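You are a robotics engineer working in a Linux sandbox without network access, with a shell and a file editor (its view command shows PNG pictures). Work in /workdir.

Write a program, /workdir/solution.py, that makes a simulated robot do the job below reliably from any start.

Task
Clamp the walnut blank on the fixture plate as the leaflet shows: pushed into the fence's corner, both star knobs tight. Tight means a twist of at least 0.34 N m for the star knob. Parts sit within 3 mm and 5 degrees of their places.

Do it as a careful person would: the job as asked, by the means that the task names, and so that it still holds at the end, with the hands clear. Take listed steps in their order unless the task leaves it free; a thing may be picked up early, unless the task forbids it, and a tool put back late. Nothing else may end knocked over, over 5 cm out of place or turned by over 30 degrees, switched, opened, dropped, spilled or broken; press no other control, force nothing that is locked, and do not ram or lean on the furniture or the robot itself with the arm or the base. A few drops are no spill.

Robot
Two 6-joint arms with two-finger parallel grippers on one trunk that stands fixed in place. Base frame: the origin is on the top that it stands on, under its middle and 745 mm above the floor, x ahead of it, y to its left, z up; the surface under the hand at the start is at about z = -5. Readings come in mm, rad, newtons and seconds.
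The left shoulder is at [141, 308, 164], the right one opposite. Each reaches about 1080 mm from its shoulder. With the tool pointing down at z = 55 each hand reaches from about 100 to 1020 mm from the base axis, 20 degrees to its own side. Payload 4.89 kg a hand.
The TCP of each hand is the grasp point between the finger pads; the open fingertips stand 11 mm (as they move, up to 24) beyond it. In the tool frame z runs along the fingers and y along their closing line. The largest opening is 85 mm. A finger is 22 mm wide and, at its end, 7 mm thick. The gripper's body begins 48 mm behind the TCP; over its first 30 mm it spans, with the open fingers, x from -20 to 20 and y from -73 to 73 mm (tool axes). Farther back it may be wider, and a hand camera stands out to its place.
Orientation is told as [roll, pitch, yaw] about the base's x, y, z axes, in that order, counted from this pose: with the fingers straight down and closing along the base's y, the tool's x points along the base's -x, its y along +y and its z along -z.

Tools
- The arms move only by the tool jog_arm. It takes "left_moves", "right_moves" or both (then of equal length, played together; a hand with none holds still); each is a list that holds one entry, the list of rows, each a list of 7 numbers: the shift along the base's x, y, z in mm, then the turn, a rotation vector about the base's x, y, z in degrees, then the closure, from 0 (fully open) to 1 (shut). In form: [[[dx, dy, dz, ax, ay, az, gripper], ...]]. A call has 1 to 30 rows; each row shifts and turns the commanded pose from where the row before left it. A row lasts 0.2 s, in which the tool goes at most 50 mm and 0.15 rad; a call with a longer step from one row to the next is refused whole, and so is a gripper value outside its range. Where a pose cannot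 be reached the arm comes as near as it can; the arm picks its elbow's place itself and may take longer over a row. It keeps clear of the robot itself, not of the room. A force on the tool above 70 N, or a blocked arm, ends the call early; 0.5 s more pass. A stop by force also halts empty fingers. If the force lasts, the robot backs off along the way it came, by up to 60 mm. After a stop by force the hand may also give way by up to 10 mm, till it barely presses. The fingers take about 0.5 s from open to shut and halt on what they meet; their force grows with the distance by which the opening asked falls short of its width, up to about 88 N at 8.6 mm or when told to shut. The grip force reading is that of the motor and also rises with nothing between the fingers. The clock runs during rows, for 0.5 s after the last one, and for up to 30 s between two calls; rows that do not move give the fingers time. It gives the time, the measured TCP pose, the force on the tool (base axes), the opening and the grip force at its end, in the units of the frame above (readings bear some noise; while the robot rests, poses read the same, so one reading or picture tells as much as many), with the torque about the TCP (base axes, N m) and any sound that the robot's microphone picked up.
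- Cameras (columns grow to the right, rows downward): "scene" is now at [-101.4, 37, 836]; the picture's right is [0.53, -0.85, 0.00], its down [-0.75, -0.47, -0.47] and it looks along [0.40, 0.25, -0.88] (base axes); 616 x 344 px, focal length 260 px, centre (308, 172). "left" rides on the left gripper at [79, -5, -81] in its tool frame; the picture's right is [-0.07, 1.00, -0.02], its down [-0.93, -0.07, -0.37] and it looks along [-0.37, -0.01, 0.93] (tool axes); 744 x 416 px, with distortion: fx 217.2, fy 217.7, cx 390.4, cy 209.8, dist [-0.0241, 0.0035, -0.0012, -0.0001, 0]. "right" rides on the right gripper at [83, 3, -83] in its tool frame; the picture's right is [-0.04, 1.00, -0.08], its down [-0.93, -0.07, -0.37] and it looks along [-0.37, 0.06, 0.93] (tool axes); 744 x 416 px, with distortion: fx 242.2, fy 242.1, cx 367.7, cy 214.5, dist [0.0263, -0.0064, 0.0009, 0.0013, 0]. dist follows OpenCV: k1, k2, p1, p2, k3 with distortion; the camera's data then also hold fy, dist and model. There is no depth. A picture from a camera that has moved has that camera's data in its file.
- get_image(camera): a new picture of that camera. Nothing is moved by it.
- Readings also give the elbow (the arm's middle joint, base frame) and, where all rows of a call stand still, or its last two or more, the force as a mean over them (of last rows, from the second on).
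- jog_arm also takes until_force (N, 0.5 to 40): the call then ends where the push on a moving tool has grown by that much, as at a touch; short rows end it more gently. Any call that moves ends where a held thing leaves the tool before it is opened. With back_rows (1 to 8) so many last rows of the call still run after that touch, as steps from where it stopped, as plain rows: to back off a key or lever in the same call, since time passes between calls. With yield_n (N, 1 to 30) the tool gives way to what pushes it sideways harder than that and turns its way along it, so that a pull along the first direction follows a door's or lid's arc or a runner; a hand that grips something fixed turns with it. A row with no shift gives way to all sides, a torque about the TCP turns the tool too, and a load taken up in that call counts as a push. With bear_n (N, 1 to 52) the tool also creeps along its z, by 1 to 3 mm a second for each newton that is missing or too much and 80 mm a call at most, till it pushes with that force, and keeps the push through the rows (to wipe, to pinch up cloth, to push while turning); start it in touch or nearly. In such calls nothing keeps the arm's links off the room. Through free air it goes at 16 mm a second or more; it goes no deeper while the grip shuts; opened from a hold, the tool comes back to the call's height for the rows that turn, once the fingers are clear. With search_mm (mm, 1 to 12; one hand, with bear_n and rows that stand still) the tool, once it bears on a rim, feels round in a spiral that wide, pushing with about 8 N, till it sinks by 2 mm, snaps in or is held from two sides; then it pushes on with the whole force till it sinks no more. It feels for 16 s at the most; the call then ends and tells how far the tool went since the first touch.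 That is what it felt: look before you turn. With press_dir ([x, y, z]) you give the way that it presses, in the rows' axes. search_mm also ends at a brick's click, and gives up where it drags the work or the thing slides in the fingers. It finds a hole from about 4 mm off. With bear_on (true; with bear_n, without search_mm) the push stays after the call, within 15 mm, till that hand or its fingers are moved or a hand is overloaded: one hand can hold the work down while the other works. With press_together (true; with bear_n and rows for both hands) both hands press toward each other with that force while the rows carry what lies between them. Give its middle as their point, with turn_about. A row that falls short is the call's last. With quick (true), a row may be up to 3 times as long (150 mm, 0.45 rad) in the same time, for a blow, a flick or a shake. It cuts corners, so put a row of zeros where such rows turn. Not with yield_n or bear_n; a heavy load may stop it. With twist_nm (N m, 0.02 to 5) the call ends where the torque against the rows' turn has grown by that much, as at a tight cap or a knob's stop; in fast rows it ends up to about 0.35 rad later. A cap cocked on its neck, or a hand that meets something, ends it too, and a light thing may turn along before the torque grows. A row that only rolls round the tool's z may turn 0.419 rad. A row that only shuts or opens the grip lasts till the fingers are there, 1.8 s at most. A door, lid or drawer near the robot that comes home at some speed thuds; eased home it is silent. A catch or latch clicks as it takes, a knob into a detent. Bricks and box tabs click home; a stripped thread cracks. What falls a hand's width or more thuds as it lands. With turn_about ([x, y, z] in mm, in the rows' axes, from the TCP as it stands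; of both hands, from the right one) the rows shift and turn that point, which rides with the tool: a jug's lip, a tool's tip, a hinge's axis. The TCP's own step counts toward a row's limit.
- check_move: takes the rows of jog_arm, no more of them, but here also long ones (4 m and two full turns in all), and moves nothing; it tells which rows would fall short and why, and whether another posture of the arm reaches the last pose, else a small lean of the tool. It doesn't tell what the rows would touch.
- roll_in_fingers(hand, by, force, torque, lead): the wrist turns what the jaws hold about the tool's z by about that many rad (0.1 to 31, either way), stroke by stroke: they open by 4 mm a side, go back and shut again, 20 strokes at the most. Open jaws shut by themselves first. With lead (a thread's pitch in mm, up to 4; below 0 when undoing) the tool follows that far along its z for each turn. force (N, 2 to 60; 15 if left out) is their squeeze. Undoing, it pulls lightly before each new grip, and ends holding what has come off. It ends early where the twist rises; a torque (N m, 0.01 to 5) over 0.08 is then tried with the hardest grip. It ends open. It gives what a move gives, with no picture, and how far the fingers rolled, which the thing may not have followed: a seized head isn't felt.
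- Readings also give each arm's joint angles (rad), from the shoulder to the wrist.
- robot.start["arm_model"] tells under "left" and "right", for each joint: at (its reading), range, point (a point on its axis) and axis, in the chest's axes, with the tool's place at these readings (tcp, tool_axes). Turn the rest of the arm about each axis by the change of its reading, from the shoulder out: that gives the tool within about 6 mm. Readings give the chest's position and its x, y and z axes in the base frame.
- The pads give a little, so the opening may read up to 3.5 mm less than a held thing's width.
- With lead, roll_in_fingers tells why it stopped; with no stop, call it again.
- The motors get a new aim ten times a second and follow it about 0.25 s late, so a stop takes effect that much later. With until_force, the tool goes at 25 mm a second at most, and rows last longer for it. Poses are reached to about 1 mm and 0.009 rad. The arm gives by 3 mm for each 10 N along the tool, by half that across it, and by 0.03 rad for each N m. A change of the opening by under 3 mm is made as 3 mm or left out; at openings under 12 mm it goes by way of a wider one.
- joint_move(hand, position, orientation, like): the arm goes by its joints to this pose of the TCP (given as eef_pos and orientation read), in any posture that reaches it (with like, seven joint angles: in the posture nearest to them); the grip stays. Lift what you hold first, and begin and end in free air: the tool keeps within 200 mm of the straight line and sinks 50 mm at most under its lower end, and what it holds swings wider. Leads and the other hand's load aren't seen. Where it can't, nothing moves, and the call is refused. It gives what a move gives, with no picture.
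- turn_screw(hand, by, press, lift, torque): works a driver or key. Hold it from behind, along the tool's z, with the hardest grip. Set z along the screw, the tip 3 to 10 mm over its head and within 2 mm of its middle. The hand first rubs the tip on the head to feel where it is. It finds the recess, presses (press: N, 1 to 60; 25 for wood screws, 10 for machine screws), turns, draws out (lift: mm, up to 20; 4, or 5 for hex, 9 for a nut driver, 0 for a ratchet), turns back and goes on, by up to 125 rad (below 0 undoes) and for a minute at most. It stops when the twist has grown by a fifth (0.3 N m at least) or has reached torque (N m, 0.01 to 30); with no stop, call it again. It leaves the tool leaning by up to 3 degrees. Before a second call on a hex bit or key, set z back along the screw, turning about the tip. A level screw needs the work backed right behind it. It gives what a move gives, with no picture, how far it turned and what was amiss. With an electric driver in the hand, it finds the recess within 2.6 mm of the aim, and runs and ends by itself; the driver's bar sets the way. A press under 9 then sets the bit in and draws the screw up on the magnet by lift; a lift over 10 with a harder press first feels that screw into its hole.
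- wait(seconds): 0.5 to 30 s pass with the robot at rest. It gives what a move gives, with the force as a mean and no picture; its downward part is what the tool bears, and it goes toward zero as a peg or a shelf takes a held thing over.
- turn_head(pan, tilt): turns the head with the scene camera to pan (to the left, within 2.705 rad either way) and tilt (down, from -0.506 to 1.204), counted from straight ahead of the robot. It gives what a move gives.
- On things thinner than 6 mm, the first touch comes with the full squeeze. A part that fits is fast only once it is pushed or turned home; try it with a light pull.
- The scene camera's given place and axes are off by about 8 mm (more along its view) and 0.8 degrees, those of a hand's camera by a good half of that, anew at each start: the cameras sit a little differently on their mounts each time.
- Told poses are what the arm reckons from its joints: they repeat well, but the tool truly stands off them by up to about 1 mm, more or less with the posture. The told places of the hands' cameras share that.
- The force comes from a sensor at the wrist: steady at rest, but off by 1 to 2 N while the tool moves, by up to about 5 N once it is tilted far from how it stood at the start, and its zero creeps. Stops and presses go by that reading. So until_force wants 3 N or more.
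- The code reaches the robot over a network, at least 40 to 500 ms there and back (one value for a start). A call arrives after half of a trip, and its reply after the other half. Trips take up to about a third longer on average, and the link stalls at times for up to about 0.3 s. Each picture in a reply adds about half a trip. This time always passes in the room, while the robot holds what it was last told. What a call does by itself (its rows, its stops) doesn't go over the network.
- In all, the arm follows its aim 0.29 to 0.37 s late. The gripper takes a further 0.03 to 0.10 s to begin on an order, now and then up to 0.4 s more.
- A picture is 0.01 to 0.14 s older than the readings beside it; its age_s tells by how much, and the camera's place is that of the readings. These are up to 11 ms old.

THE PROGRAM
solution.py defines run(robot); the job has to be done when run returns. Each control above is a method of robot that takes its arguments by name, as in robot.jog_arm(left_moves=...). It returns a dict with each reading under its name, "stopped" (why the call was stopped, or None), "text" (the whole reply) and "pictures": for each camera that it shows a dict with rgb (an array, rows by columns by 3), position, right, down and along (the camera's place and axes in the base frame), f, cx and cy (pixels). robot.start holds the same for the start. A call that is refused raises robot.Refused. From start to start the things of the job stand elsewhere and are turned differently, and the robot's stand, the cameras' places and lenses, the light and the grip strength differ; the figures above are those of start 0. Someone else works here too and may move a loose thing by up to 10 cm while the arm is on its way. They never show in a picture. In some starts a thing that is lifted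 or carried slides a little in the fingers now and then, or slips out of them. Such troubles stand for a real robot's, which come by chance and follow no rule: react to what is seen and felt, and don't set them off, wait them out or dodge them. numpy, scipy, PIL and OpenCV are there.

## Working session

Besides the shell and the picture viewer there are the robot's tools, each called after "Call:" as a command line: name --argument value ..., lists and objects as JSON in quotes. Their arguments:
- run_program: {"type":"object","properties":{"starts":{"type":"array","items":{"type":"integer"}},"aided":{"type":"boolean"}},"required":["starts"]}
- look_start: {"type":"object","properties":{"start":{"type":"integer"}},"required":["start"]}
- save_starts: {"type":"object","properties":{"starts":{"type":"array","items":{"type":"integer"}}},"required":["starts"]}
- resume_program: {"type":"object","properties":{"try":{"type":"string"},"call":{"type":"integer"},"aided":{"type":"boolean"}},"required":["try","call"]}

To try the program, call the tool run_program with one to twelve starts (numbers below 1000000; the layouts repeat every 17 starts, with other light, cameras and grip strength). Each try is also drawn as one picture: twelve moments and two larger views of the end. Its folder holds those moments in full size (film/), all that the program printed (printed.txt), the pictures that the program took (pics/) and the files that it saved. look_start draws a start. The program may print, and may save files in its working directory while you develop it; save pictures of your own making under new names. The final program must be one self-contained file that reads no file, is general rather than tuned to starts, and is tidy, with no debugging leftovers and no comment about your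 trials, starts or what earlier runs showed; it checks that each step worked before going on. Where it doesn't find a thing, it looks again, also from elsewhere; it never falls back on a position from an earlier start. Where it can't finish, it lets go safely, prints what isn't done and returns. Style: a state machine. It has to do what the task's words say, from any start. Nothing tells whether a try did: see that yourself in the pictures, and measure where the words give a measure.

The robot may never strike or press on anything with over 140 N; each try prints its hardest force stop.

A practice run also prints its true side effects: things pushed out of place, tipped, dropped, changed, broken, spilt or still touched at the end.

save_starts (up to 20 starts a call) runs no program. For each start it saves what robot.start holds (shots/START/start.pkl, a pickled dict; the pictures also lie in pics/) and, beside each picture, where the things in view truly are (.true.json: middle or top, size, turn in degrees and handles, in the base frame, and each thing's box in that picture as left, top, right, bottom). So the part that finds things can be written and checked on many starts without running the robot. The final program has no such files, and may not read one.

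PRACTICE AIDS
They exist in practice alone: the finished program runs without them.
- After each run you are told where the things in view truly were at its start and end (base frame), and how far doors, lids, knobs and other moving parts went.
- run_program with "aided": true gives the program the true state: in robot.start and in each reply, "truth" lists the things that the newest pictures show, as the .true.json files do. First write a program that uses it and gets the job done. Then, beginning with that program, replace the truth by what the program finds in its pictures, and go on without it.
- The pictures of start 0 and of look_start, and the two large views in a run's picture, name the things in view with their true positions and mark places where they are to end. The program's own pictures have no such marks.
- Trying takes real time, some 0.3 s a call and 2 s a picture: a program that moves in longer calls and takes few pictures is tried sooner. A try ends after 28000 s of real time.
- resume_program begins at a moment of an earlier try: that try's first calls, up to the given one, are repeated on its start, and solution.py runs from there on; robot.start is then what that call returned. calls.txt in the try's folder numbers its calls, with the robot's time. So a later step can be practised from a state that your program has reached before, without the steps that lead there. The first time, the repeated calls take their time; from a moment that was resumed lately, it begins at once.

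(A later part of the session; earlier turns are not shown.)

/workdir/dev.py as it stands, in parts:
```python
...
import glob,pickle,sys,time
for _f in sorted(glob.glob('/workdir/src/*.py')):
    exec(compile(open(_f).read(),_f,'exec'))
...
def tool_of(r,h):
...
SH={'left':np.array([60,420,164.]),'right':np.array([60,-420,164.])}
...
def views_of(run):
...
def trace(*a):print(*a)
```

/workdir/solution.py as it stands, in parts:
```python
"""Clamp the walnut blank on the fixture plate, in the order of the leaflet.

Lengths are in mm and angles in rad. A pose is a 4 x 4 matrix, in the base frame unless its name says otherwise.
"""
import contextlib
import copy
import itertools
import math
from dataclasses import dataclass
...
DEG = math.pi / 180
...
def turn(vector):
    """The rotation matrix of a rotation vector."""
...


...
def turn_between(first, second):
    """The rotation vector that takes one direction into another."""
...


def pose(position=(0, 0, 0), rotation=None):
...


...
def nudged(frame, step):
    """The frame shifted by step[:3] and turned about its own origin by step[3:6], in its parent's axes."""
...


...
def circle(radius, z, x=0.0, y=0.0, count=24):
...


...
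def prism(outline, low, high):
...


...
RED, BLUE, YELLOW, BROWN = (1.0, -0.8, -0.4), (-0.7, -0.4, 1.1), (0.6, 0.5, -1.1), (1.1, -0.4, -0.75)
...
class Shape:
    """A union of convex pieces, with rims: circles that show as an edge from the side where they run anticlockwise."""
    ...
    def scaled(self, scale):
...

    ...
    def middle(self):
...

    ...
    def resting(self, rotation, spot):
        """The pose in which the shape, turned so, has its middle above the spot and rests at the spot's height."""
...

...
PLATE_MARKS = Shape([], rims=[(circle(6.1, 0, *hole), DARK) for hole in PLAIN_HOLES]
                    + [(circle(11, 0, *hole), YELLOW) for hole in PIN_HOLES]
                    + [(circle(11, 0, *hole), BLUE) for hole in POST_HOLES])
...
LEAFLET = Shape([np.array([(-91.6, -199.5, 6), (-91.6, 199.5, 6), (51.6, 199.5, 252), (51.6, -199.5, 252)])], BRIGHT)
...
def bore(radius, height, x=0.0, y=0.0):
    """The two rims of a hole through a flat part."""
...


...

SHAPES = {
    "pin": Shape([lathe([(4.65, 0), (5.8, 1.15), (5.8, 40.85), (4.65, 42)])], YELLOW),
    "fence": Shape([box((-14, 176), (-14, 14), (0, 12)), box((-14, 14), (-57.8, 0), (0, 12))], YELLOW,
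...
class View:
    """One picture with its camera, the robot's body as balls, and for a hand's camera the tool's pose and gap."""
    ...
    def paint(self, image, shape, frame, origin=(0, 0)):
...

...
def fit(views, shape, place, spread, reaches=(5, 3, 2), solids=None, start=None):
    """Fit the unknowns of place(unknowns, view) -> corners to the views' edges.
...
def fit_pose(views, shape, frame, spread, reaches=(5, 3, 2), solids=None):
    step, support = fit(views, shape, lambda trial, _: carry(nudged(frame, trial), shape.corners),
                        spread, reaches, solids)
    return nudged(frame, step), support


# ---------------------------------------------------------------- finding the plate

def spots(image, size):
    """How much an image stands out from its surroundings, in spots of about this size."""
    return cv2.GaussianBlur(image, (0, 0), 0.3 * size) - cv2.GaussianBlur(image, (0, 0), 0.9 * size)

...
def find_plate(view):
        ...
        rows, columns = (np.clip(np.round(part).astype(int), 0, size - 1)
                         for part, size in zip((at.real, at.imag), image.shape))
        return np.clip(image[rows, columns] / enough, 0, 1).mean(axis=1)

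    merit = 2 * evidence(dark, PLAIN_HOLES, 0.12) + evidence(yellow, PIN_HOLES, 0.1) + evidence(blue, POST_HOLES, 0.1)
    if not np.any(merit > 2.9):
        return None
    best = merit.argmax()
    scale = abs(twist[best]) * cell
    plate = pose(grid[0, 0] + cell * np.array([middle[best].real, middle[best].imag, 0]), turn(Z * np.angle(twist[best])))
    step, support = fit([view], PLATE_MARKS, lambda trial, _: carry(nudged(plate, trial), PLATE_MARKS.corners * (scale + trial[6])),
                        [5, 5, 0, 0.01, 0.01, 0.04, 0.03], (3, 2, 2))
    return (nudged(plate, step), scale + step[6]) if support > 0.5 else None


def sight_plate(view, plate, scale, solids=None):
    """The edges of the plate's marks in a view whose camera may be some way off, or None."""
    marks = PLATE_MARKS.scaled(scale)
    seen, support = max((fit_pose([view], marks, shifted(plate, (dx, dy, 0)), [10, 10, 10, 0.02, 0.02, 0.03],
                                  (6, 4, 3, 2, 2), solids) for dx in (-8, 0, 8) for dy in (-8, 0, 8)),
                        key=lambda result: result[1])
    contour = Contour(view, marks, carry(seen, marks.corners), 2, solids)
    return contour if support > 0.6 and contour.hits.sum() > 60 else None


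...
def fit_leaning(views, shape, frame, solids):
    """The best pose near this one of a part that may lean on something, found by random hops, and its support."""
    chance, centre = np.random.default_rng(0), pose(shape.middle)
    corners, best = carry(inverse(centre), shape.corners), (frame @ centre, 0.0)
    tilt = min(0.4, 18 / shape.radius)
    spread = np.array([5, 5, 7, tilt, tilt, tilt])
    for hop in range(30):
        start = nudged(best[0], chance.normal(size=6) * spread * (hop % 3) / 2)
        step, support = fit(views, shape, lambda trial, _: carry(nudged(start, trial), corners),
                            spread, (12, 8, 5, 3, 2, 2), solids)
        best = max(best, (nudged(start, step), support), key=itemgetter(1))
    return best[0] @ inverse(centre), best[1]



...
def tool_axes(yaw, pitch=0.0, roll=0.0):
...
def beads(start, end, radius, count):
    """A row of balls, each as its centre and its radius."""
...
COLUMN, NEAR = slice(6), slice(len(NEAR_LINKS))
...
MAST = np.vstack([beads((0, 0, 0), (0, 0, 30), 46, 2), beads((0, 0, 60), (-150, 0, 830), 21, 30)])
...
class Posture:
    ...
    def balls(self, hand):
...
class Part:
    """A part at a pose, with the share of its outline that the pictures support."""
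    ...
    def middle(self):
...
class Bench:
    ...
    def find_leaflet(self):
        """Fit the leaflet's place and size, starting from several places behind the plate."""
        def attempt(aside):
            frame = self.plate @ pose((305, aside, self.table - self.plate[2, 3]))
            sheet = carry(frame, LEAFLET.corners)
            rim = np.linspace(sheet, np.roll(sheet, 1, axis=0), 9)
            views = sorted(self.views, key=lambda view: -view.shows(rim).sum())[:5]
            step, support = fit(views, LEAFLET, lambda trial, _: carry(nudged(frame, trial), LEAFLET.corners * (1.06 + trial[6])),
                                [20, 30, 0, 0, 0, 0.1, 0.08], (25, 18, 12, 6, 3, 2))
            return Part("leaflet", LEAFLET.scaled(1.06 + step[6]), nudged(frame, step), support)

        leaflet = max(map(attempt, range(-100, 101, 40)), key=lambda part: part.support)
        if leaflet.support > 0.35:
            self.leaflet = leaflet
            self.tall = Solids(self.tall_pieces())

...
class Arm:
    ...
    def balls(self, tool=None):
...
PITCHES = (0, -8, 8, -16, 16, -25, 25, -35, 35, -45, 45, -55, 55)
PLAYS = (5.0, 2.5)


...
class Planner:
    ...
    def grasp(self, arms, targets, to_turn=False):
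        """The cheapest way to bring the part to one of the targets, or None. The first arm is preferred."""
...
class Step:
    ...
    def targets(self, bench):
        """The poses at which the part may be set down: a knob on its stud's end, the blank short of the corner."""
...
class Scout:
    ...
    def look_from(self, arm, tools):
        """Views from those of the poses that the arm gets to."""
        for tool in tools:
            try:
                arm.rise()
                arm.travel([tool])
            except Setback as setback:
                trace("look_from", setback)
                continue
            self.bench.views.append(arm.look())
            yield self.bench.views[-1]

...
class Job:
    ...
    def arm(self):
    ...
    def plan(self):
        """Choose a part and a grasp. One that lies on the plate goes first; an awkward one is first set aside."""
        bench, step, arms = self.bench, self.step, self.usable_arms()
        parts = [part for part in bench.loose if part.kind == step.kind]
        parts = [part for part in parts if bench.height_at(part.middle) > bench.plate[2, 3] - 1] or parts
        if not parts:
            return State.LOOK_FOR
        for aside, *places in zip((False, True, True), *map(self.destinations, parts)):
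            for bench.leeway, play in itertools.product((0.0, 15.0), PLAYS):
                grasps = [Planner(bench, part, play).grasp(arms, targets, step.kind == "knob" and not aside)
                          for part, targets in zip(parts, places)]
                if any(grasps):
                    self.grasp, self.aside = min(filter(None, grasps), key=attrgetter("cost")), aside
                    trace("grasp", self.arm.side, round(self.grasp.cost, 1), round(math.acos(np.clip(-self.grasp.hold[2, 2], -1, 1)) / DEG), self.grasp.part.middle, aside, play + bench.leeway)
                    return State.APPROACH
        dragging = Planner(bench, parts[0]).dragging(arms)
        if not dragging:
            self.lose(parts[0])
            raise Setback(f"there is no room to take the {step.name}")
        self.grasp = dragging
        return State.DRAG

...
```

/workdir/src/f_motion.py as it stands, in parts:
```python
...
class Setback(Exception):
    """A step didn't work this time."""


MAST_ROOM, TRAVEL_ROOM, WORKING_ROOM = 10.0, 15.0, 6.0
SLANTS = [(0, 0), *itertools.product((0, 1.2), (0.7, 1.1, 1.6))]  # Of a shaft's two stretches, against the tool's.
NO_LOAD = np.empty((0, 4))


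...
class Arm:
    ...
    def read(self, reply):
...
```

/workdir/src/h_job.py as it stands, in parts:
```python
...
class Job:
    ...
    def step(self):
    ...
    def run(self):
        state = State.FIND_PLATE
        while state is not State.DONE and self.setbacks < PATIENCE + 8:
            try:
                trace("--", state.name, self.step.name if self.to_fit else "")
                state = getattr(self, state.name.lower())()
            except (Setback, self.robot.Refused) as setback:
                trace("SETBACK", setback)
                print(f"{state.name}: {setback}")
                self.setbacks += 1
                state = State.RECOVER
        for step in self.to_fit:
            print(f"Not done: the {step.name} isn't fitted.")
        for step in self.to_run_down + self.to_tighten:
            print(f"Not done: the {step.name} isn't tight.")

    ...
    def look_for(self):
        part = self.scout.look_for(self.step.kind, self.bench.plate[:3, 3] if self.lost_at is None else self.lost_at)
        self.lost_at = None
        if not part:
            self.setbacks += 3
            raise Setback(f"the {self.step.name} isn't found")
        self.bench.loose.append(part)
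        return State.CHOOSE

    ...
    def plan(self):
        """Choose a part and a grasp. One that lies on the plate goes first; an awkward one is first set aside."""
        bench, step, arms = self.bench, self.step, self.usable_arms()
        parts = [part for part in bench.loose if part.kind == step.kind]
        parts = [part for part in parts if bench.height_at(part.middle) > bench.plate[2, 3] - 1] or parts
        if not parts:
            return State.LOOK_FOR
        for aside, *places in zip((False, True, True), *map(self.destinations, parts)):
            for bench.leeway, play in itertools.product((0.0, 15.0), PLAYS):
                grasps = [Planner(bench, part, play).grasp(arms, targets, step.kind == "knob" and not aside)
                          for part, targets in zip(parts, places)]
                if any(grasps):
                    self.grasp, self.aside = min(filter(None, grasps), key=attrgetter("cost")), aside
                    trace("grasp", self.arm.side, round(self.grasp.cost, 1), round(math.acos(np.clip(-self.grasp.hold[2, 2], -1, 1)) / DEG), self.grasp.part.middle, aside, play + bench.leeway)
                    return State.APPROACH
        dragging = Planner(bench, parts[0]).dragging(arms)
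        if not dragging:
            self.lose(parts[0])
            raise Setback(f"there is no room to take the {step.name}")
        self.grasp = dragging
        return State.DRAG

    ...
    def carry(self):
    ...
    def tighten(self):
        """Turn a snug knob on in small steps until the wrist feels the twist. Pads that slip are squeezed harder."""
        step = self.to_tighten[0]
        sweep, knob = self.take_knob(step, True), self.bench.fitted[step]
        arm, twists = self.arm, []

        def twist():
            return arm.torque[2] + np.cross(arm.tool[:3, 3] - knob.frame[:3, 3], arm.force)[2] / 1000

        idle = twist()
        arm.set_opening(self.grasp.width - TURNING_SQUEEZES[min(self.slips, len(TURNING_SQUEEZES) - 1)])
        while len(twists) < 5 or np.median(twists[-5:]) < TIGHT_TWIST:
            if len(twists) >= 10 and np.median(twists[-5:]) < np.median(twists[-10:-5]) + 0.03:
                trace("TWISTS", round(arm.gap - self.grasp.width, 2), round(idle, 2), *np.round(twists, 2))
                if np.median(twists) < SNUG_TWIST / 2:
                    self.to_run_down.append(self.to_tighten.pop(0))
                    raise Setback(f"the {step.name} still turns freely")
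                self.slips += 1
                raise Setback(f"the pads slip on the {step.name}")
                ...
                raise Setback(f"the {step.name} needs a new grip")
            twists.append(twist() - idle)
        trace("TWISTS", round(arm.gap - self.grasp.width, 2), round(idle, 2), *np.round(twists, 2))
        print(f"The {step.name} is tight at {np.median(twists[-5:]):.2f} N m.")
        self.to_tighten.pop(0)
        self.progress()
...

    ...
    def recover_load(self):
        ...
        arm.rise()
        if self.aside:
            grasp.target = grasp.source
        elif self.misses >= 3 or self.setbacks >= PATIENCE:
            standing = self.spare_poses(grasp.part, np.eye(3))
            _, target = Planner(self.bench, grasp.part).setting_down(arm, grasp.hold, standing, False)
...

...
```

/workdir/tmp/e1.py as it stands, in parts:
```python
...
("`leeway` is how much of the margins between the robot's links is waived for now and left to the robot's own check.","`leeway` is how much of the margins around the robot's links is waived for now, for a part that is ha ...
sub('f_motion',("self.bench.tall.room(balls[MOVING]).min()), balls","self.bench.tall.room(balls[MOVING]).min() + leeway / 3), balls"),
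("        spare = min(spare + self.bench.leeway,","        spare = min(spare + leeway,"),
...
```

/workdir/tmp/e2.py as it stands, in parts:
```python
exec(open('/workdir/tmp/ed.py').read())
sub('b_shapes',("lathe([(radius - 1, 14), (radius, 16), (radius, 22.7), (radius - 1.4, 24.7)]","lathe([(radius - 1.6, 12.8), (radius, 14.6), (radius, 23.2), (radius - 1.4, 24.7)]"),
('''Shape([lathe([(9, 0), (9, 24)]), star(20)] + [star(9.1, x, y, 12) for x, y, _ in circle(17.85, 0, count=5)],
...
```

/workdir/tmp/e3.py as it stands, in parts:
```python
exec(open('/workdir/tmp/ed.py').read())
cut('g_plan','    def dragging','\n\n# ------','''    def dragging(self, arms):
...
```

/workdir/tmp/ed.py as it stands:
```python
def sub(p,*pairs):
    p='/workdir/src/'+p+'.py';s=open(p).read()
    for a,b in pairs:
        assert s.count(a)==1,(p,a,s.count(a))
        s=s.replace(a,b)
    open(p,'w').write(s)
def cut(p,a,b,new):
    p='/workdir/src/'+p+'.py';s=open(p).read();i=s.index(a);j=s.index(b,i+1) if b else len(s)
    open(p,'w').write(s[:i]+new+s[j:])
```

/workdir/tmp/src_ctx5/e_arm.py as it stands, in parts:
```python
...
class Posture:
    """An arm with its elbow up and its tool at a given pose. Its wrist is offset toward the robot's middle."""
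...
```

```bash
cd /workdir && grep -h TWISTS runs/024_*/trace.txt runs/023_*/trace.txt | cut -c1-170; grep -n -B12 -A3 "TWISTS" runs/024_start34/trace.txt | grep -E "TWISTS|turning|stroke"; grep "stroke" runs/024_start34/trace.txt
```

```text
[898] TWISTS 0.39 -0.02 0.27 0.31 0.3 0.28 1.53 1.84 1.79
[924] TWISTS -0.51 -0.02 0.18 0.25 0.24 0.21 0.35 0.32 0.34 0.33 0.47 0.45 0.38 0.54 0.52 0.45 0.41 0.31 0.81
[938] TWISTS -0.51 -0.01 0.81 0.75 0.85 0.92 0.99
[1033] TWISTS -0.38 0.0 0.18 0.11 0.15 0.16 0.23 0.27 0.33 0.4 0.26 0.25 0.51 0.38 0.19
[1049] TWISTS -0.38 -0.01 0.6 0.6 0.38 0.65 0.75 0.39 0.87
[1079] TWISTS 0.02 -0.01 0.19 0.16 0.25 0.1 0.24 0.29 0.35 0.37 0.33 0.42 0.04 0.12 0.39 0.4 0.6 0.41 0.54 0.54 0.77 0.82 0.85
[743] TWISTS 0.62 0.04 0.18 0.21 0.26 0.21 0.3 0.28 0.4 0.38 0.4 0.43 0.44 0.37 0.38 0.4
[761] TWISTS 0.22 0.05 0.48 0.56 0.6 0.63 0.62
[791] TWISTS 0.62 0.05 0.17 0.2 0.15 0.23 0.23 0.29 0.35 0.35 0.41 0.42 0.43 0.46 0.48 0.53 0.63 0.58 0.58 0.52 0.59 0.5 0.55
[809] TWISTS -0.18 0.04 0.77 0.81 0.88 0.91 0.91
[562] TWISTS 0.49 0.02 0.16 0.2 0.25 0.27 0.29 0.27 0.33 0.39 0.41 0.46 0.44 0.46 0.48 0.39 0.44 0.43
[585] TWISTS 0.49 0.04 0.53 0.54 0.52 0.25 0.41 0.43 0.39 0.42 0.38 0.45
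[603] TWISTS -0.21 0.02 0.62 0.65 0.71 0.76 0.86
[629] TWISTS -0.21 0.03 0.2 0.11 0.16 0.23 0.24 0.35 0.36 0.36 0.41 0.4 0.4 0.51 0.48 0.53 0.65 0.71 0.72
[545] TWISTS -0.44 -0.0 0.24 0.2 0.22 0.26 0.29 0.31 0.32 0.31 0.39 0.42 0.47 0.46 0.52 0.53 0.64 0.71 0.65
[573] TWISTS -0.44 0.0 0.19 0.17 0.23 0.27 0.22 0.25 0.27 0.31 0.32 0.36 0.37 0.42 0.45 0.5 0.56 0.6 0.62 0.71 0.69
[543] TWISTS -0.2 -0.01 0.17 0.13 0.2 0.23 0.31 0.34 0.34 0.31 0.42 0.43 0.4 0.38 0.52 0.62 0.67 0.54 0.62
[569] TWISTS -0.2 -0.01 0.2 0.19 0.22 0.27 0.27 0.24 0.34 0.39 0.32 0.45 0.46 0.5 0.6 0.56 0.72 0.75 0.77
[536] TWISTS 0.07 0.05 0.2 0.21 0.2 0.22 0.26 0.25 0.24 0.31 0.26 0.37 0.47 0.4 0.28 0.53 0.29 0.54 0.65 0.65 0.67
[566] TWISTS 0.77 0.05 0.18 0.21 0.21 0.22 0.23 0.29 0.36 0.32 0.34 0.44 0.31 0.46 0.53 0.59 0.63 0.66 0.58 0.48 0.48 0.66 0.78
[584] TWISTS -0.33 0.04 0.79 0.73 0.83 0.95 0.94
[1065] TWISTS 0.69 -0.0 0.22 0.22 0.22 0.27 0.34 0.33 0.42 0.4 0.44 0.5 0.51 0.55 0.54 0.59 0.63 0.61 0.58 0.54 0.56 0.6
[1083] TWISTS -0.11 0.02 0.61 0.73 0.78 0.73 0.81
[1112] TWISTS -0.11 0.04 0.18 0.2 0.23 0.2 0.2 0.34 0.34 0.35 0.43 0.44 0.48 0.54 0.54 0.54 0.55 0.63 0.73 0.75
[604] TWISTS 0.42 -0.0 0.22 0.22 0.22 0.27 0.28 0.34 0.36 0.37 0.41 0.45 0.48 0.51 0.57 0.55 0.41 0.56 0.52 0.4 0.56
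[622] TWISTS -0.28 0.01 0.56 0.63 0.7 0.72 0.8
[648] TWISTS -0.28 0.01 0.19 0.15 0.25 0.21 0.28 0.28 0.33 0.38 0.36 0.44 0.49 0.52 0.48 0.53 0.64 0.66 0.72
[546] TWISTS 0.42 0.03 0.15 0.18 0.26 0.22 0.32 0.38 0.31 0.37 0.44 0.43 0.47 0.48 0.55 0.54 0.53 0.5 0.51 0.54 0.48
[564] TWISTS -0.48 0.01 0.7 0.66 0.75 0.69 0.79
[591] TWISTS -0.48 0.0 0.11 0.19 0.28 0.19 0.29 0.33 0.34 0.37 0.42 0.47 0.47 0.46 0.57 0.62 0.66 0.71
[530] TWISTS -0.62 0.01 0.15 0.15 0.2 0.21 0.23 0.25 0.3 0.33 0.33 0.41 0.42 0.38 0.62 0.52 0.5 0.54 0.63 0.63 0.64
[565] TWISTS 0.18 -0.02 0.17 0.21 0.18 0.23 0.22 0.22 0.29 0.33 0.36 0.42 0.37 0.42 0.48 0.44 0.46 0.49 0.4 0.54 0.59 0.6 0.6 0.59 0.58 0.6 0.6 0.65
[583] TWISTS -0.22 0.01 0.74 0.77 0.82 0.99 0.93
[559] TWISTS 0.51 -0.0 0.08 0.2 0.23 0.23 0.28 0.29 0.35 0.33 0.43 0.43 0.39 0.4 0.45 0.51 0.56 0.59 0.63 0.55 0.6 0.66 0.59 0.59 0.54 0.65
[577] TWISTS 0.51 0.01 0.69 0.68 0.65 0.68 0.65
[604] TWISTS 0.21 -0.01 0.15 0.17 0.17 0.25 0.21 0.28 0.32 0.38 0.38 0.45 0.42 0.39 0.45 0.59 0.58 0.63 0.62 0.69
514-[847] stroke None -0.11 [ 7.  -1.1  0.1] [ 0.48  0.76 -0.05] 5.1
515-[853] stroke None -0.11 [ 5.5  3.9 -3. ] [ 0.36  0.78 -0.04] 4.2
516-[859] stroke None -0.11 [-3.   5.3 -0.3] [-0.07 -0.12 -0.01] 3.4
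517-[865] stroke None -0.11 [-6.8 -4.9  3.6] [-0.22  0.42  0.  ] 2.5
518-[871] stroke None -0.11 [ 0.5  1.  -3.1] [-0.06  0.04  0.02] 1.6
519-[877] stroke None -0.11 [-3.1 -0.9 -2.3] [-0.15  0.04  0.01] 0.7
520-[882] stroke e is now the measured one -0.11 [ 0.3  0.5 -0.7] [-0.05  0.1  -0.26] 0.4
525-[889] turning left -2 0
526:[898] TWISTS 0.39 -0.02 0.27 0.31 0.3 0.28 1.53 1.84 1.79
531-[905] turning left 2 0
532:[924] TWISTS -0.51 -0.02 0.18 0.25 0.24 0.21 0.35 0.32 0.34 0.33 0.47 0.45 0.38 0.54 0.52 0.45 0.41 0.31 0.81
539-[931] turning left 2 0
540:[938] TWISTS -0.51 -0.01 0.81 0.75 0.85 0.92 0.99
[731] stroke None -0.11 [ 0.1  0.6 -1.4] [-0.15  0.16  0.01] 3.6
[737] stroke None -0.11 [6.  2.3 1.3] [0.1  0.03 0.  ] 2.7
[743] stroke None -0.11 [ 0.7 -0.5 -3. ] [-0.06  0.14 -0.01] 1.8
[749] stroke None -0.11 [ 0.6 -0.1 -4. ] [0.   0.09 0.  ] 0.9
[755] stroke None -0.11 [ 3.4  1.3 -0.3] [ 0.02 -0.05  0.01] 0.1
[761] stroke None -0.11 [-2.   3.6  0.9] [0.03 0.17 0.03] -0.8
[766] stroke e is now the measured one -0.11 [1.9 0.7 0.1] [-0.01  0.33 -0.24] -1.2
[847] stroke None -0.11 [ 7.  -1.1  0.1] [ 0.48  0.76 -0.05] 5.1
[853] stroke None -0.11 [ 5.5  3.9 -3. ] [ 0.36  0.78 -0.04] 4.2
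[859] stroke None -0.11 [-3.   5.3 -0.3] [-0.07 -0.12 -0.01] 3.4
[865] stroke None -0.11 [-6.8 -4.9  3.6] [-0.22  0.42  0.  ] 2.5
[871] stroke None -0.11 [ 0.5  1.  -3.1] [-0.06  0.04  0.02] 1.6
[877] stroke None -0.11 [-3.1 -0.9 -2.3] [-0.15  0.04  0.01] 0.7
[882] stroke e is now the measured one -0.11 [ 0.3  0.5 -0.7] [-0.05  0.1  -0.26] 0.4
```

```bash
cd /workdir && cat > tmp/e4.py <<'E'
exec(open('/workdir/tmp/ed.py').read())
sub('f_motion',('''    """A step didn't work this time."""

''','''    """A step didn't work this time."""


class Impasse(Setback):
    """A setback that another try is unlikely to mend."""

'''))
sub('h_job',("                self.setbacks += 1\n","                self.setbacks += 4 if isinstance(setback, Impasse) else 1\n"),
('''            self.setbacks += 3
            raise Setback(f"the {self.step.name} isn't found")''','''            raise Impasse(f"the {self.step.name} isn't found")'''),
('raise Setback(f"there is no room to take the {step.name}")','raise Impasse(f"there is no room to take the {step.name}")'),
('''            twists.append(twist() - idle)
''','''            twists.append(twist() - idle)
            if twists[-1] > np.median(twists[-5:]) + 0.7 and self.setbacks < 3:
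                raise Setback(f"the {step.name} stops too suddenly to be sure that it is tight")
'''))
E
python3 tmp/e4.py; ./build tmp/overturn.py
```

```text
(no output)
```

Call:
run_program --starts '[42,38,49,34]' --aided true

```text
start 42: the program ran to its end; ended at 733 s after 338 calls; force stops 0; side effects: none; picture: runs/026_start42/film.png
truly, at the start (base frame, mm): corner fence middle [424.0, 353.0, -1.0], turned -87.0 degrees; walnut blank middle [142.0, 239.0, 2.0], turned 36.0 degrees; locating pin middle [406.0, -351.0, 13.0], turned -58.0 degrees; heel post middle [225.0, 34.0, 14.0], turned 41.0 degrees; clamp arm middle [364.0, -304.0, -2.0], turned 138.0 degrees; thick washer middle [502.0, 75.0, 4.0], turned 175.0 degrees; locating pin middle [542.0, -243.0, 13.0], turned -2.0 degrees; heel post middle [139.0, -284.0, 14.0], turned -116.0 degrees; clamp arm middle [86.0, -177.0, -2.0], turned 149.0 degrees; thick washer middle [495.0, -4.0, 4.0], turned 175.0 degrees; star knob middle [207.0, -119.0, 5.0], turned 26.0 degrees; star knob middle [362.0, -210.0, 5.0], turned -38.0 degrees; fixture leaflet middle [643.0, 32.0, 135.0], turned -95.0 degrees
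truly, at the end (base frame, mm): corner fence middle [424.0, 353.0, -1.0], turned -87.0 degrees; walnut blank middle [142.0, 239.0, 2.0], turned 36.0 degrees; locating pin middle [406.0, -351.0, 13.0], turned -58.0 degrees; heel post middle [225.0, 34.0, 14.0], turned 41.0 degrees; clamp arm middle [364.0, -304.0, -2.0], turned 138.0 degrees; locating pin middle [542.0, -243.0, 13.0], turned -2.0 degrees; heel post middle [139.0, -284.0, 14.0], turned -116.0 degrees; clamp arm middle [86.0, -177.0, -2.0], turned 149.0 degrees; star knob middle [329.0, 107.0, 64.0], turned -149.0 degrees; star knob middle [319.0, -5.0, 64.0], turned 121.0 degrees; red gear middle [366.0, -389.0, 8.0], turned 135.0 degrees; yellow gear middle [249.0, -445.0, 8.0], turned -163.0 degrees
SET_ASIDE: the left star knob had to be set aside
SET_ASIDE: the left star knob had to be set aside
SET_ASIDE: the left star knob had to be set aside
SET_ASIDE: the right star knob had to be set aside

start 38: the program ran to its end; ended at 584 s after 315 calls; force stops 0; side effects: none; picture: runs/026_start38/film.png
truly, at the start (base frame, mm): corner fence middle [445.0, 438.0, -3.0], turned -88.0 degrees; walnut blank middle [359.0, 605.0, 0.0], turned -91.0 degrees; heel post middle [490.0, 70.0, 12.0], turned 136.0 degrees; clamp arm middle [423.0, 10.0, -4.0], turned -167.0 degrees; thick washer middle [471.0, 269.0, 2.0], turned 176.0 degrees; locating pin middle [150.0, -75.0, 11.0], turned 78.0 degrees; heel post middle [203.0, 95.0, 12.0], turned 125.0 degrees; clamp arm middle [472.0, -54.0, -4.0], turned -28.0 degrees; thick washer middle [466.0, 189.0, 2.0], turned 176.0 degrees; star knob middle [137.0, 184.0, 3.0], turned 141.0 degrees; star knob middle [330.0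, 60.0, 3.0], turned 1.0 degrees; red gear middle [312.0, -170.0, 8.0], turned -141.0 degrees; fixture leaflet middle [639.0, 263.0, 130.0], turned -95.0 degrees; short spacer middle [398.0, -250.0, -4.0], turned 119.0 degrees; tall spacer middle [336.0, -284.0, 2.0], turned 176.0 degrees; short spacer middle [391.0, -336.0, -4.0], turned 171.0 degrees
truly, at the end (base frame, mm): corner fence middle [445.0, 438.0, -3.0], turned -88.0 degrees; walnut blank middle [359.0, 605.0, 0.0], turned -91.0 degrees; locating pin middle [42.0, 104.0, 11.0], turned -16.0 degrees; heel post middle [490.0, 70.0, 12.0], turned 136.0 degrees; clamp arm middle [423.0, 10.0, -4.0], turned -167.0 degrees; thick washer middle [471.0, 269.0, 2.0], turned 176.0 degrees; locating pin middle [150.0, -75.0, 11.0], turned 78.0 degrees; heel post middle [203.0, 95.0, 12.0], turned 125.0 degrees; clamp arm middle [472.0, -54.0, -4.0], turned -28.0 degrees; thick washer middle [466.0, 189.0, 2.0], turned 176.0 degrees; star knob middle [300.0, 296.0, 58.0], turned -58.0 degrees; star knob middle [290.0, 185.0, 58.0], turned -130.0 degrees; yellow gear middle [198.0, -267.0, 7.0], turned -170.0 degrees; red gear middle [315.0, -172.0, 8.0], turned -141.0 degrees; tall spacer middle [336.0, -284.0, 2.0], turned 176.0 degrees; green gear middle [258.0, -363.0, 8.0], turned -110.0 degrees
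PICK: the left star knob isn't between the fingers
SET_ASIDE: the left star knob had to be set aside
SET_ASIDE: the right arm was held up: stopped in row 21 (right hand): the force on the tool changed by as much as was asked; the commanded pose now lies on the row's line, as far along as the tool got
SET_ASIDE: the left star knob had to be set aside
SET_ASIDE: the right star knob had to be set aside

start 49: the program ran to its end; ended at 707 s after 374 calls; force stops 0; side effects: none; picture: runs/026_start49/film.png
truly, at the start (base frame, mm): corner fence middle [208.0, 438.0, -3.0], turned -53.0 degrees; walnut blank middle [-11.0, 248.0, 0.0], turned -46.0 degrees; locating pin middle [274.0, 334.0, 12.0], turned 53.0 degrees; heel post middle [281.0, 41.0, 13.0], turned -13.0 degrees; clamp arm middle [360.0, 63.0, -4.0], turned -86.0 degrees; thick washer middle [332.0, 251.0, 2.0], turned -176.0 degrees; locating pin middle [162.0, 44.0, 12.0], turned -10.0 degrees; heel post middle [235.0, -17.0, 2.0], turned 94.0 degrees; clamp arm middle [345.0, -54.0, -4.0], turned -79.0 degrees; thick washer middle [339.0, 172.0, 2.0], turned -176.0 degrees; star knob middle [-30.0, 123.0, 3.0], turned 170.0 degrees; star knob middle [122.0, -157.0, 3.0], turned -171.0 degrees; fixture leaflet middle [465.0, 323.0, 115.0], turned -80.0 degrees; red gear middle [262.0, -199.0, 8.0], turned 161.0 degrees
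truly, at the end (base frame, mm): corner fence middle [208.0, 438.0, -3.0], turned -53.0 degrees; walnut blank middle [-11.0, 248.0, 0.0], turned -46.0 degrees; locating pin middle [274.0, 334.0, 12.0], turned 53.0 degrees; heel post middle [281.0, 41.0, 13.0], turned -13.0 degrees; clamp arm middle [360.0, 63.0, -4.0], turned -86.0 degrees; thick washer middle [332.0, 251.0, 2.0], turned -176.0 degrees; locating pin middle [162.0, 44.0, 12.0], turned -10.0 degrees; heel post middle [235.0, -17.0, 2.0], turned 94.0 degrees; clamp arm middle [345.0, -54.0, -4.0], turned -79.0 degrees; thick washer middle [339.0, 172.0, 2.0], turned -176.0 degrees; star knob middle [168.0, 140.0, 62.0], turned 9.0 degrees; star knob middle [156.0, 256.0, 62.0], turned -170.0 degrees; fixture leaflet middle [465.0, 323.0, 115.0], turned -80.0 degrees
SET_ASIDE: the left star knob had to be set aside
PICK: the left star knob isn't between the fingers
SET_ASIDE: the left star knob had to be set aside
SET_ASIDE: the left star knob had to be set aside
SET_ASIDE: the right star knob had to be set aside

start 34: the program ran to its end; ended at 604 s after 324 calls; force stops 0; side effects: none; picture: runs/026_start34/film.png
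truly, at the start (base frame, mm): corner fence middle [498.0, 606.0, 0.0], turned -106.0 degrees; walnut blank middle [401.0, 698.0, 3.0], turned 83.0 degrees; locating pin middle [484.0, 181.0, 14.0], turned 125.0 degrees; clamp arm middle [431.0, 203.0, -1.0], turned -38.0 degrees; thick washer middle [526.0, 414.0, 5.0], turned 168.0 degrees; locating pin middle [499.0, 64.0, 14.0], turned 31.0 degrees; heel post middle [489.0, 253.0, 15.0], turned -160.0 degrees; clamp arm middle [431.0, 112.0, -1.0], turned 66.0 degrees; thick washer middle [509.0, 336.0, 5.0], turned 168.0 degrees; star knob middle [328.0, 50.0, 6.0], turned 145.0 degrees; star knob middle [193.0, 361.0, 6.0], turned -165.0 degrees; red gear middle [310.0, -41.0, 12.0], turned 148.0 degrees; short spacer middle [371.0, -121.0, -2.0], turned 153.0 degrees; tall spacer middle [289.0, -121.0, 5.0], turned -164.0 degrees; yellow gear middle [205.0, -63.0, 12.0], turned -143.0 degrees; short spacer middle [404.0, -155.0, -2.0], turned -149.0 degrees
truly, at the end (base frame, mm): corner fence middle [498.0, 606.0, 0.0], turned -106.0 degrees; walnut blank middle [401.0, 698.0, 3.0], turned 83.0 degrees; locating pin middle [484.0, 181.0, 14.0], turned 125.0 degrees; clamp arm middle [431.0, 203.0, -1.0], turned -38.0 degrees; locating pin middle [499.0, 64.0, 14.0], turned 31.0 degrees; heel post middle [489.0, 253.0, 15.0], turned -160.0 degrees; clamp arm middle [431.0, 112.0, -1.0], turned 66.0 degrees; thick washer middle [509.0, 336.0, 5.0], turned 168.0 degrees; star knob middle [359.0, 465.0, 61.0], turned -156.0 degrees; star knob middle [336.0, 359.0, 60.0], turned 118.0 degrees; green gear middle [200.0, -169.0, 10.0], turned -113.0 degrees; yellow gear middle [205.0, -63.0, 12.0], turned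 -143.0 degrees; white gear middle [148.0, -255.0, 5.0], turned 152.0 degrees; tall spacer middle [289.0, -121.0, 5.0], turned -164.0 degrees; tall spacer middle [303.0, -165.0, 5.0], turned 168.0 degrees; tall spacer middle [292.0, -216.0, 5.0], turned 168.0 degrees
SET_ASIDE: the left star knob had to be set aside
SET_ASIDE: the left star knob had to be set aside
SET_ASIDE: the left star knob had to be set aside
SET_ASIDE: the right star knob had to be set aside
```

```bash
cd /workdir; for s in 38 49; do echo == $s; grep -E "grasp|examine.* [0-9.]+ [0-9]+$|SETBACK|closed|pull|slid|SEARCHED|sight" runs/026_start$s/trace.txt | cut -c1-120 | head -24; done; grep -h "pull" runs/026_*/trace.txt | cut -c1-40
```

```text
== 38
[85] grasp left 6.8 45 [139.55 183.09   3.37] True 5.0
[92] sight knob 0.88 [-0.13  0.23  0.    0.    0.   -0.19]
[95] sight knob 0.21 [-2.07  5.28  0.    0.    0.   -3.82]
[95] SETBACK the left star knob isn't between the fingers
[116] examine knob [151.95 120.55   3.37] 3 [151.68 121.1    3.37] 0.87 0
[116] grasp right 8.5 45 [328.78  61.61   3.37] True 5.0
[120] sight knob 0.73 [-0.07  0.38  0.    0.    0.   -0.05]
[123] sight knob 0.89 [ 0.57  0.05  0.    0.    0.   -0.96]
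[124] closed -0.08 [-0.27  0.13 -0.33 -0.36 -0.03  0.68] [ 0.21  0.76 -1.16]
[130] slid 0.95 [-0.03 -0.22  0.    0.    0.   -0.3 ]
[135] SETBACK the left star knob had to be set aside
[152] examine knob [345.2   -0.98   3.37] 3 [346.7   -2.13   3.37] 0.81 180
[152] grasp right 7.9 45 [151.68 121.1    3.37] True 5.0
[159] sight knob 0.81 [-0.08  0.29  0.    0.    0.    0.05]
[162] sight knob 0.84 [-0.87  0.63  0.    0.    0.    0.7 ]
[164] closed -0.08 [ 0.15  0.57  0.07 -0.37  0.17  0.12] [-1.29  0.15  2.15]
[170] slid 0.95 [-0.05  0.14  0.    0.    0.    0.24]
[171] SETBACK the right arm was held up: stopped in row 21 (right hand): the force on the tool changed by as much as was
[177] slid 0.95 [-0.18  0.16  0.    0.    0.    0.  ]
[182] SETBACK the left star knob had to be set aside
[199] examine knob [151.75 121.32   3.37] 3 [151.71 121.55   3.37] 0.87 0
[199] grasp right 2.0 0 [151.71 121.55   3.37] False 5.0
[203] sight knob 0.86 [-0.06  0.14  0.    0.    0.    0.55]
[206] sight knob 0.89 [ 0.08 -0.01  0.    0.    0.   -0.77]
== 49
[94] grasp left 7.4 45 [-29.15 124.3    3.24] True 5.0
[98] sight knob 0.88 [ 0.18  0.13  0.    0.    0.   -0.1 ]
[101] sight knob 0.87 [-0.24  0.16  0.    0.    0.    0.73]
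[103] closed -0.18 [-0.02 -0.14  0.04 -0.21  0.46  0.12] [4.04 0.39 1.44]
[109] slid 0.81 [-0.4  -0.15  0.    0.    0.   -0.01]
[114] SETBACK the left star knob had to be set aside
[132] examine knob [ 226.08 -138.78    3.24] 3 [ 225.37 -135.23    3.24] 0.79 180
[132] grasp left 10.1 45 [ 124.57 -158.23    3.24] True 5.0
[136] sight knob 0.79 [0.09 0.1  0.   0.   0.   0.11]
[140] sight knob 0.11 [5.84 2.4  0.   0.   0.   0.53]
[140] SETBACK the left star knob isn't between the fingers
[163] examine knob [  62.64 -133.61    3.24] 3 [  63.22 -133.24    3.24] 0.84 0
[163] grasp right 8.4 45 [  63.22 -133.24    3.24] True 5.0
[167] sight knob 0.9 [-0.19  0.31  0.    0.    0.   -0.04]
[170] sight knob 0.89 [-0.71 -0.28  0.    0.    0.   -1.45]
[172] closed -0.18 [-0.2   0.05  0.24  0.36 -0.28 -0.03] [-0.13  0.63 -0.78]
[178] slid 0.66 [-0.28 -0.06  0.    0.    0.    0.06]
[183] SETBACK the left star knob had to be set aside
[204] examine knob [ 305.37 -125.25    3.24] 3 [ 305.33 -125.56    3.24] 0.74 180
[204] grasp right 4.9 145 [ 305.33 -125.56    3.24] True 5.0
[210] sight knob 0.89 [-0.36  0.32  0.   -0.    0.   -0.11]
[213] sight knob 0.86 [ 0.2   0.14  0.    0.   -0.   -0.99]
[214] closed 0.32 [-0.04 -0.31  0.77  0.01  0.01  0.69] [-0.34 -1.    4.66]
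[220] slid 0.95 [-0.22 -0.28  0.    0.    0.   -0.  ]
[240] pull True 108 -1.557532296936131 [
[309] pull True 252 -1.5638901034804888 
[224] pull True 252 -1.3014909634169243 
[298] pull True 252 -1.0471303733238244 
[249] pull True 252 0.981743937299953 [-
[321] pull True 252 0.7271376450704139 [
[275] pull True 216 -0.5596021653913965 
[359] pull True 108 -0.3004260220535002 
```

```bash
cd /workdir && cat > tmp/t171.py <<'E'
from dev import *
V,P,sc,log=views_of('runs/026_start38')
o=log[171][2];t=tool_of(o,'right');print(t,o['right_force'],o['right_ft_torque'])
ps=Posture(SH['right'],t);print(ps.skeleton[:3]);print(carry(t,(78,0,-88)))
seen={}
for i,(n,k,o) in enumerate(log):
    T=o.get('truth');T=T['things'] if isinstance(T,dict) else T
    for x in T or []:
        if 'gear' in x['name'] or 'spacer' not in x['name'] and x['centre'][1]<-100 and 'knob' not in x['name']:
            if seen.get(x['name'])!=x['centre']:print(i,x['name'],x['centre'],x['size']);seen[x['name']]=x['centre']
cv2.imwrite('tmp/a.png',np.vstack([V[170].raw[::-1,::-1,::-1],cv2.resize(cv2.imread(sorted(glob.glob('runs/026_start38/pics/*scene*.png'))[0]),(744,416))]))
E
./py tmp/t171.py
```

```text
[[  -0.34    0.5    -0.79  220.4 ]
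 [   0.19    0.87    0.46 -112.8 ]
 [   0.92    0.01   -0.39   40.  ]
 [   0.      0.      0.      1.  ]] [0.9, 1.4, -4.0] [0.13, 0.38, 0.23]
[[  60.   -420.    164.  ]
 [ 199.21 -396.62  564.87]
 [ 412.77 -224.88  134.85]]
[ 263.64 -138.68  146.25]
0 red gear [312.0, -170.0, 8.0] [46.0, 44.0, 32.0]
29 yellow gear [198.0, -267.0, 7.0] [60.0, 59.0, 31.0]
39 green gear [258.0, -363.0, 8.0] [75.0, 74.0, 33.0]
171 red gear [315.0, -172.0, 8.0] [46.0, 44.0, 32.0]
```

View /workdir/tmp/a.png

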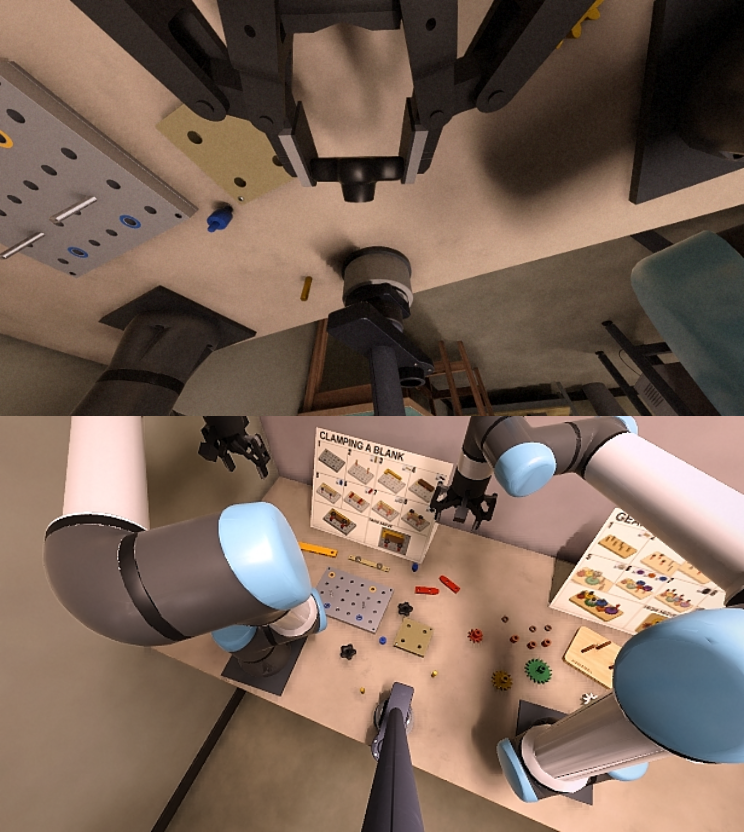

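```bash
cd /workdir && cat > tmp/e5.py <<'E'
exec(open('/workdir/tmp/ed.py').read())
sub('h_job',('''        if self.aside:
            grasp.target = grasp.source
''','''        if self.aside:
            self.bench.bumps.append((arm.side, self.goal))
            grasp.target = grasp.source
'''))
sub('g_scout',('''            except Setback as setback:
                trace("look_from", setback)
''','''            except Setback:
                trace("look_from failed")
'''))
E
python3 tmp/e5.py
cat > final <<'E'
#!/usr/bin/env python3
"""final build: the source pieces without trace lines"""
import glob,re,py_compile
text='\n\n\n'.join(open(f).read().strip('\n') for f in sorted(glob.glob('/workdir/src/*.py')))+'\n'
text=re.sub(r'(?m)^ +trace\(.*\)\n','',text)
assert 'trace' not in text
open('/workdir/solution.py','w').write(text);py_compile.compile('/workdir/solution.py',doraise=True)
for n,l in enumerate(text.split('\n'),1):
    if len(l)>120:print(n,len(l),l.strip())
print(text.count('\n'),'lines')
E
chmod +x final; ./final; python3 -m pyflakes solution.py; python3 -m pycodestyle --max-line-length=120 solution.py | head
```

```text
244 121 "arm": Shape([prism([(-41.7, -11.9), (26.4, -11.9), (41.7, -6.7), (41.7, 6.7), (26.4, 11.9), (-41.7, 11.9)], 0, 10)],
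373 124 self.paint(covered, Shape([circle(0.85 * radius, 0, count=10)]), pose(centre, turn(turn_between(Z, sight))))
551 122 plate = pose(grid[0, 0] + cell * np.array([middle[best].real, middle[best].imag, 0]), turn(Z * np.angle(twist[best])))
552 132 step, support = fit([view], PLATE_MARKS, lambda trial, _: carry(nudged(plate, trial), PLATE_MARKS.corners * (scale + trial[6])),
638 123 frames = [shape.resting(turn(Z * (long_way + yaw * DEG)) @ turn(np.multiply(rest, DEG)), spot) for yaw in yaws]
718 121 near = [beads(shoulder - 160 * up, shoulder - 125 * up, 50, 2), beads(shoulder - 60 * up, shoulder + 20 * up, 61, 4),
904 128 low, high = np.maximum(piece.min(axis=0) - 14, centre - within), np.minimum(piece.max(axis=0) + 14, centre + within)
986 130 step, support = fit(views, LEAFLET, lambda trial, _: carry(nudged(frame, trial), LEAFLET.corners * (1.06 + trial[6])),
1109 122 return View(picture, self.mount, self.tool, self.gap, np.vstack([self.balls()[NEAR], self.partner.balls(), MAST]))
1177 121 return pose(self.shoulder * (1, 1, 0) + swing @ (distance, 0, height), turn(swing @ (*lean, 0)) @ tool_axes(yaw))
1284 123 hidden = ((along > 0) & (along < distances[:, None]) & ((centres ** 2).sum(axis=1) - along ** 2 < body[:, 3] ** 2))
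1295 121 # Per kind: the width between the pads, the squeeze, the fingers' reach below the grip, and the grips (x, z), best first.
2193 lines
python3.13: No module named pyflakes
python3.13: No module named pycodestyle
```

```bash
cd /workdir && cat > tmp/e6.py <<'E'
exec(open('/workdir/tmp/ed.py').read())
sub('a_head',('''in the order of the leaflet.

''','''in the order of the leaflet.

The hand cameras are calibrated on the plate's holes, and the parts are found by fitting their outlines to the
pictures. Locating pins, fence, blank, heel posts, clamp arms, washers and star knobs are then fitted one by one, each
checked by touch and by sight, and the knobs are turned until the wrist feels that they are tight. The state machine
that does this is the class Job at the end of the file.

'''))
sub('b_shapes',('''    "arm": Shape([prism([(-41.7, -11.9), (26.4, -11.9), (41.7, -6.7), (41.7, 6.7), (26.4, 11.9), (-41.7, 11.9)], 0, 10)],
                 RED, bore(4.4, 10, 10) + bore(4.4, 10, -30)),''','''    "arm": Shape([prism(CLAMP_ARM_OUTLINE, 0, 10)], RED, bore(4.4, 10, 10) + bore(4.4, 10, -30)),'''),
('SHAPES = {\n','CLAMP_ARM_OUTLINE = [(-41.7, -11.9), (26.4, -11.9), (41.7, -6.7), (41.7, 6.7), (26.4, 11.9), (-41.7, 11.9)]\nSHAPES = {\n'))
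sub('c_vision',('''                self.paint(covered, Shape([circle(0.85 * radius, 0, count=10)]), pose(centre, turn(turn_between(Z, sight))))
''','''                disc = Shape([circle(0.85 * radius, 0, count=10)])
                self.paint(covered, disc, pose(centre, turn(turn_between(Z, sight))))
'''),
('''    return nudged(frame, step), support
''','''    return nudged(frame, step), support


def fit_pose_and_scale(views, shape, frame, scale, spread, reaches):
    step, support = fit(views, shape, lambda trial, _: carry(nudged(frame, trial), shape.corners * (scale + trial[6])),
                        spread, reaches)
    return nudged(frame, step), scale + step[6], support
'''))
cut('d_find','    scale = abs(twist[best]) * cell','\n\ndef sight_plate','''    centre = grid[0, 0] + cell * np.array([middle[best].real, middle[best].imag, 0])
    plate, scale = pose(centre, turn(Z * np.angle(twist[best]))), abs(twist[best]) * cell
    spread = [5, 5, 0, 0.01, 0.01, 0.04, 0.03]
    plate, scale, support = fit_pose_and_scale([view], PLATE_MARKS, plate, scale, spread, (3, 2, 2))
    return (plate, scale) if support > 0.5 else None
''')
sub('d_find',("key=lambda result: result[1])","key=itemgetter(1))"))
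sub('d_parts',('''            frames = [shape.resting(turn(Z * (long_way + yaw * DEG)) @ turn(np.multiply(rest, DEG)), spot) for yaw in yaws]
''','''            tipped = turn(np.multiply(rest, DEG))
            frames = [shape.resting(turn(Z * (long_way + yaw * DEG)) @ tipped, spot) for yaw in yaws]
'''))
sub('e_arm',("50, 2), beads(shoulder - 60 * up","50, 2),\n            beads(shoulder - 60 * up"))
sub('e_bench',('''            low, high = np.maximum(piece.min(axis=0) - 14, centre - within), np.minimum(piece.max(axis=0) + 14, centre + within)
''','''            low = np.maximum(piece.min(axis=0) - 14, centre - within)
            high = np.minimum(piece.max(axis=0) + 14, centre + within)
'''),
('''            step, support = fit(views, LEAFLET, lambda trial, _: carry(nudged(frame, trial), LEAFLET.corners * (1.06 + trial[6])),
                                [20, 30, 0, 0, 0, 0.1, 0.08], (25, 18, 12, 6, 3, 2))
            return Part("leaflet", LEAFLET.scaled(1.06 + step[6]), nudged(frame, step), support)
''','''            frame, scale, support = fit_pose_and_scale(views, LEAFLET, frame, 1.06, [20, 30, 0, 0, 0, 0.1, 0.08],
                                                       (25, 18, 12, 6, 3, 2))
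            return Part("leaflet", LEAFLET.scaled(scale), frame, support)
'''),('key=lambda part: part.support)','key=attrgetter("support"))'))
sub('f_motion',('''        return View(picture, self.mount, self.tool, self.gap, np.vstack([self.balls()[NEAR], self.partner.balls(), MAST]))
''','''        body = np.vstack([self.balls()[NEAR], self.partner.balls(), MAST])
        return View(picture, self.mount, self.tool, self.gap, body)
'''),
('''        return pose(self.shoulder * (1, 1, 0) + swing @ (distance, 0, height), turn(swing @ (*lean, 0)) @ tool_axes(yaw))
''','''        position = self.shoulder * (1, 1, 0) + swing @ (distance, 0, height)
        return pose(position, turn(swing @ (*lean, 0)) @ tool_axes(yaw))
'''),
('''        hidden = ((along > 0) & (along < distances[:, None]) & ((centres ** 2).sum(axis=1) - along ** 2 < body[:, 3] ** 2))
''','''        in_line = (centres ** 2).sum(axis=1) - along ** 2 < body[:, 3] ** 2
        hidden = in_line & (along > 0) & (along < distances[:, None])
'''))
sub('g_plan',("# Per kind: the width between the pads, the squeeze, the fingers' reach below the grip, and the grips (x, z), best first.","# Per kind: width between the pads, squeeze, the fingers' reach below the grip, and the grips (x, z), best first."))
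sub('h_job',('''            for bench.leeway, play in itertools.product((0.0, 15.0), PLAYS):
''','''            for leeway, play in itertools.product(LEEWAYS, PLAYS):
                bench.leeway = leeway
'''))
sub('g_plan',("PLAYS = (5.0, 2.5)\n","PLAYS = (5.0, 2.5)  # Between a part and each open finger.\nLEEWAYS = (0.0, 15.0)\n"))
E
python3 tmp/e6.py && ./final && cat > tmp/lint.py <<'E'
import ast,re,collections
src=open('/workdir/solution.py').read();t=ast.parse(src)
words=collections.Counter(re.findall(r'[A-Za-z_]\w*',src))
for n in ast.walk(t):
    if isinstance(n,(ast.FunctionDef,ast.ClassDef)):
        if words[n.name]<2 and not n.name.startswith('__') and words[n.name.upper()]<2:print('unused def',n.name)
    if isinstance(n,(ast.Import,ast.ImportFrom)):
        for a in n.names:
            if words[a.asname or a.name]<2:print('unused import',a.name)
    if isinstance(n,ast.FunctionDef):
        st={x.id for x in ast.walk(n) if isinstance(x,ast.Name) and isinstance(x.ctx,ast.Store)}|{a.arg for a in n.args.args}
        ld={x.id for x in ast.walk(n) if isinstance(x,ast.Name) and isinstance(x.ctx,ast.Load)}
        if st-ld-{'_','self'}:print(n.name,'unused',st-ld-{'_','self'})
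ld={x.id for x in ast.walk(t) if isinstance(x,ast.Name) and isinstance(x.ctx,ast.Load)}
for n in t.body:
    if isinstance(n,ast.Assign):
        for x in ast.walk(n.targets[0]):
            if isinstance(x,ast.Name) and x.id not in ld:print('unused const',x.id)
at=collections.defaultdict(set)
for x in ast.walk(t):
    if isinstance(x,ast.Attribute):at[x.attr].add(type(x.ctx).__name__)
print([a for a,c in at.items() if c=={'Store'}])
import builtins
st={x.id for x in ast.walk(t) if isinstance(x,ast.Name) and isinstance(x.ctx,ast.Store)}|{x.arg for x in ast.walk(t) if isinstance(x,ast.arg)}|{x.name for x in ast.walk(t) if isinstance(x,(ast.FunctionDef,ast.ClassDef,ast.ExceptHandler))}|{a.asname or a.name for x in ast.walk(t) if isinstance(x,(ast.Import,ast.ImportFrom)) for a in x.names}
print('undefined',ld-st-set(dir(builtins)))
print(re.findall(r'\n{4,}',src))
E
python3 tmp/lint.py; ./py tmp/sim.py 0
```

```text
2213 lines
patches unused {'count'}
measure_held unused {'best'}
['haven_balls']
undefined set()
[]
0.0 14s
1.0 11s
2.0 13s
3.0 15s
4.0 27s
5.0 9s
6.0 19s
7.0 26s
8.0 19s
9.0 30s l*2 r*2
10.0 14s
11.0 18s
12.0 12s
13.0 20s !l
14.0 10s
15.0 18s !l !l !l
16.0 17s
```

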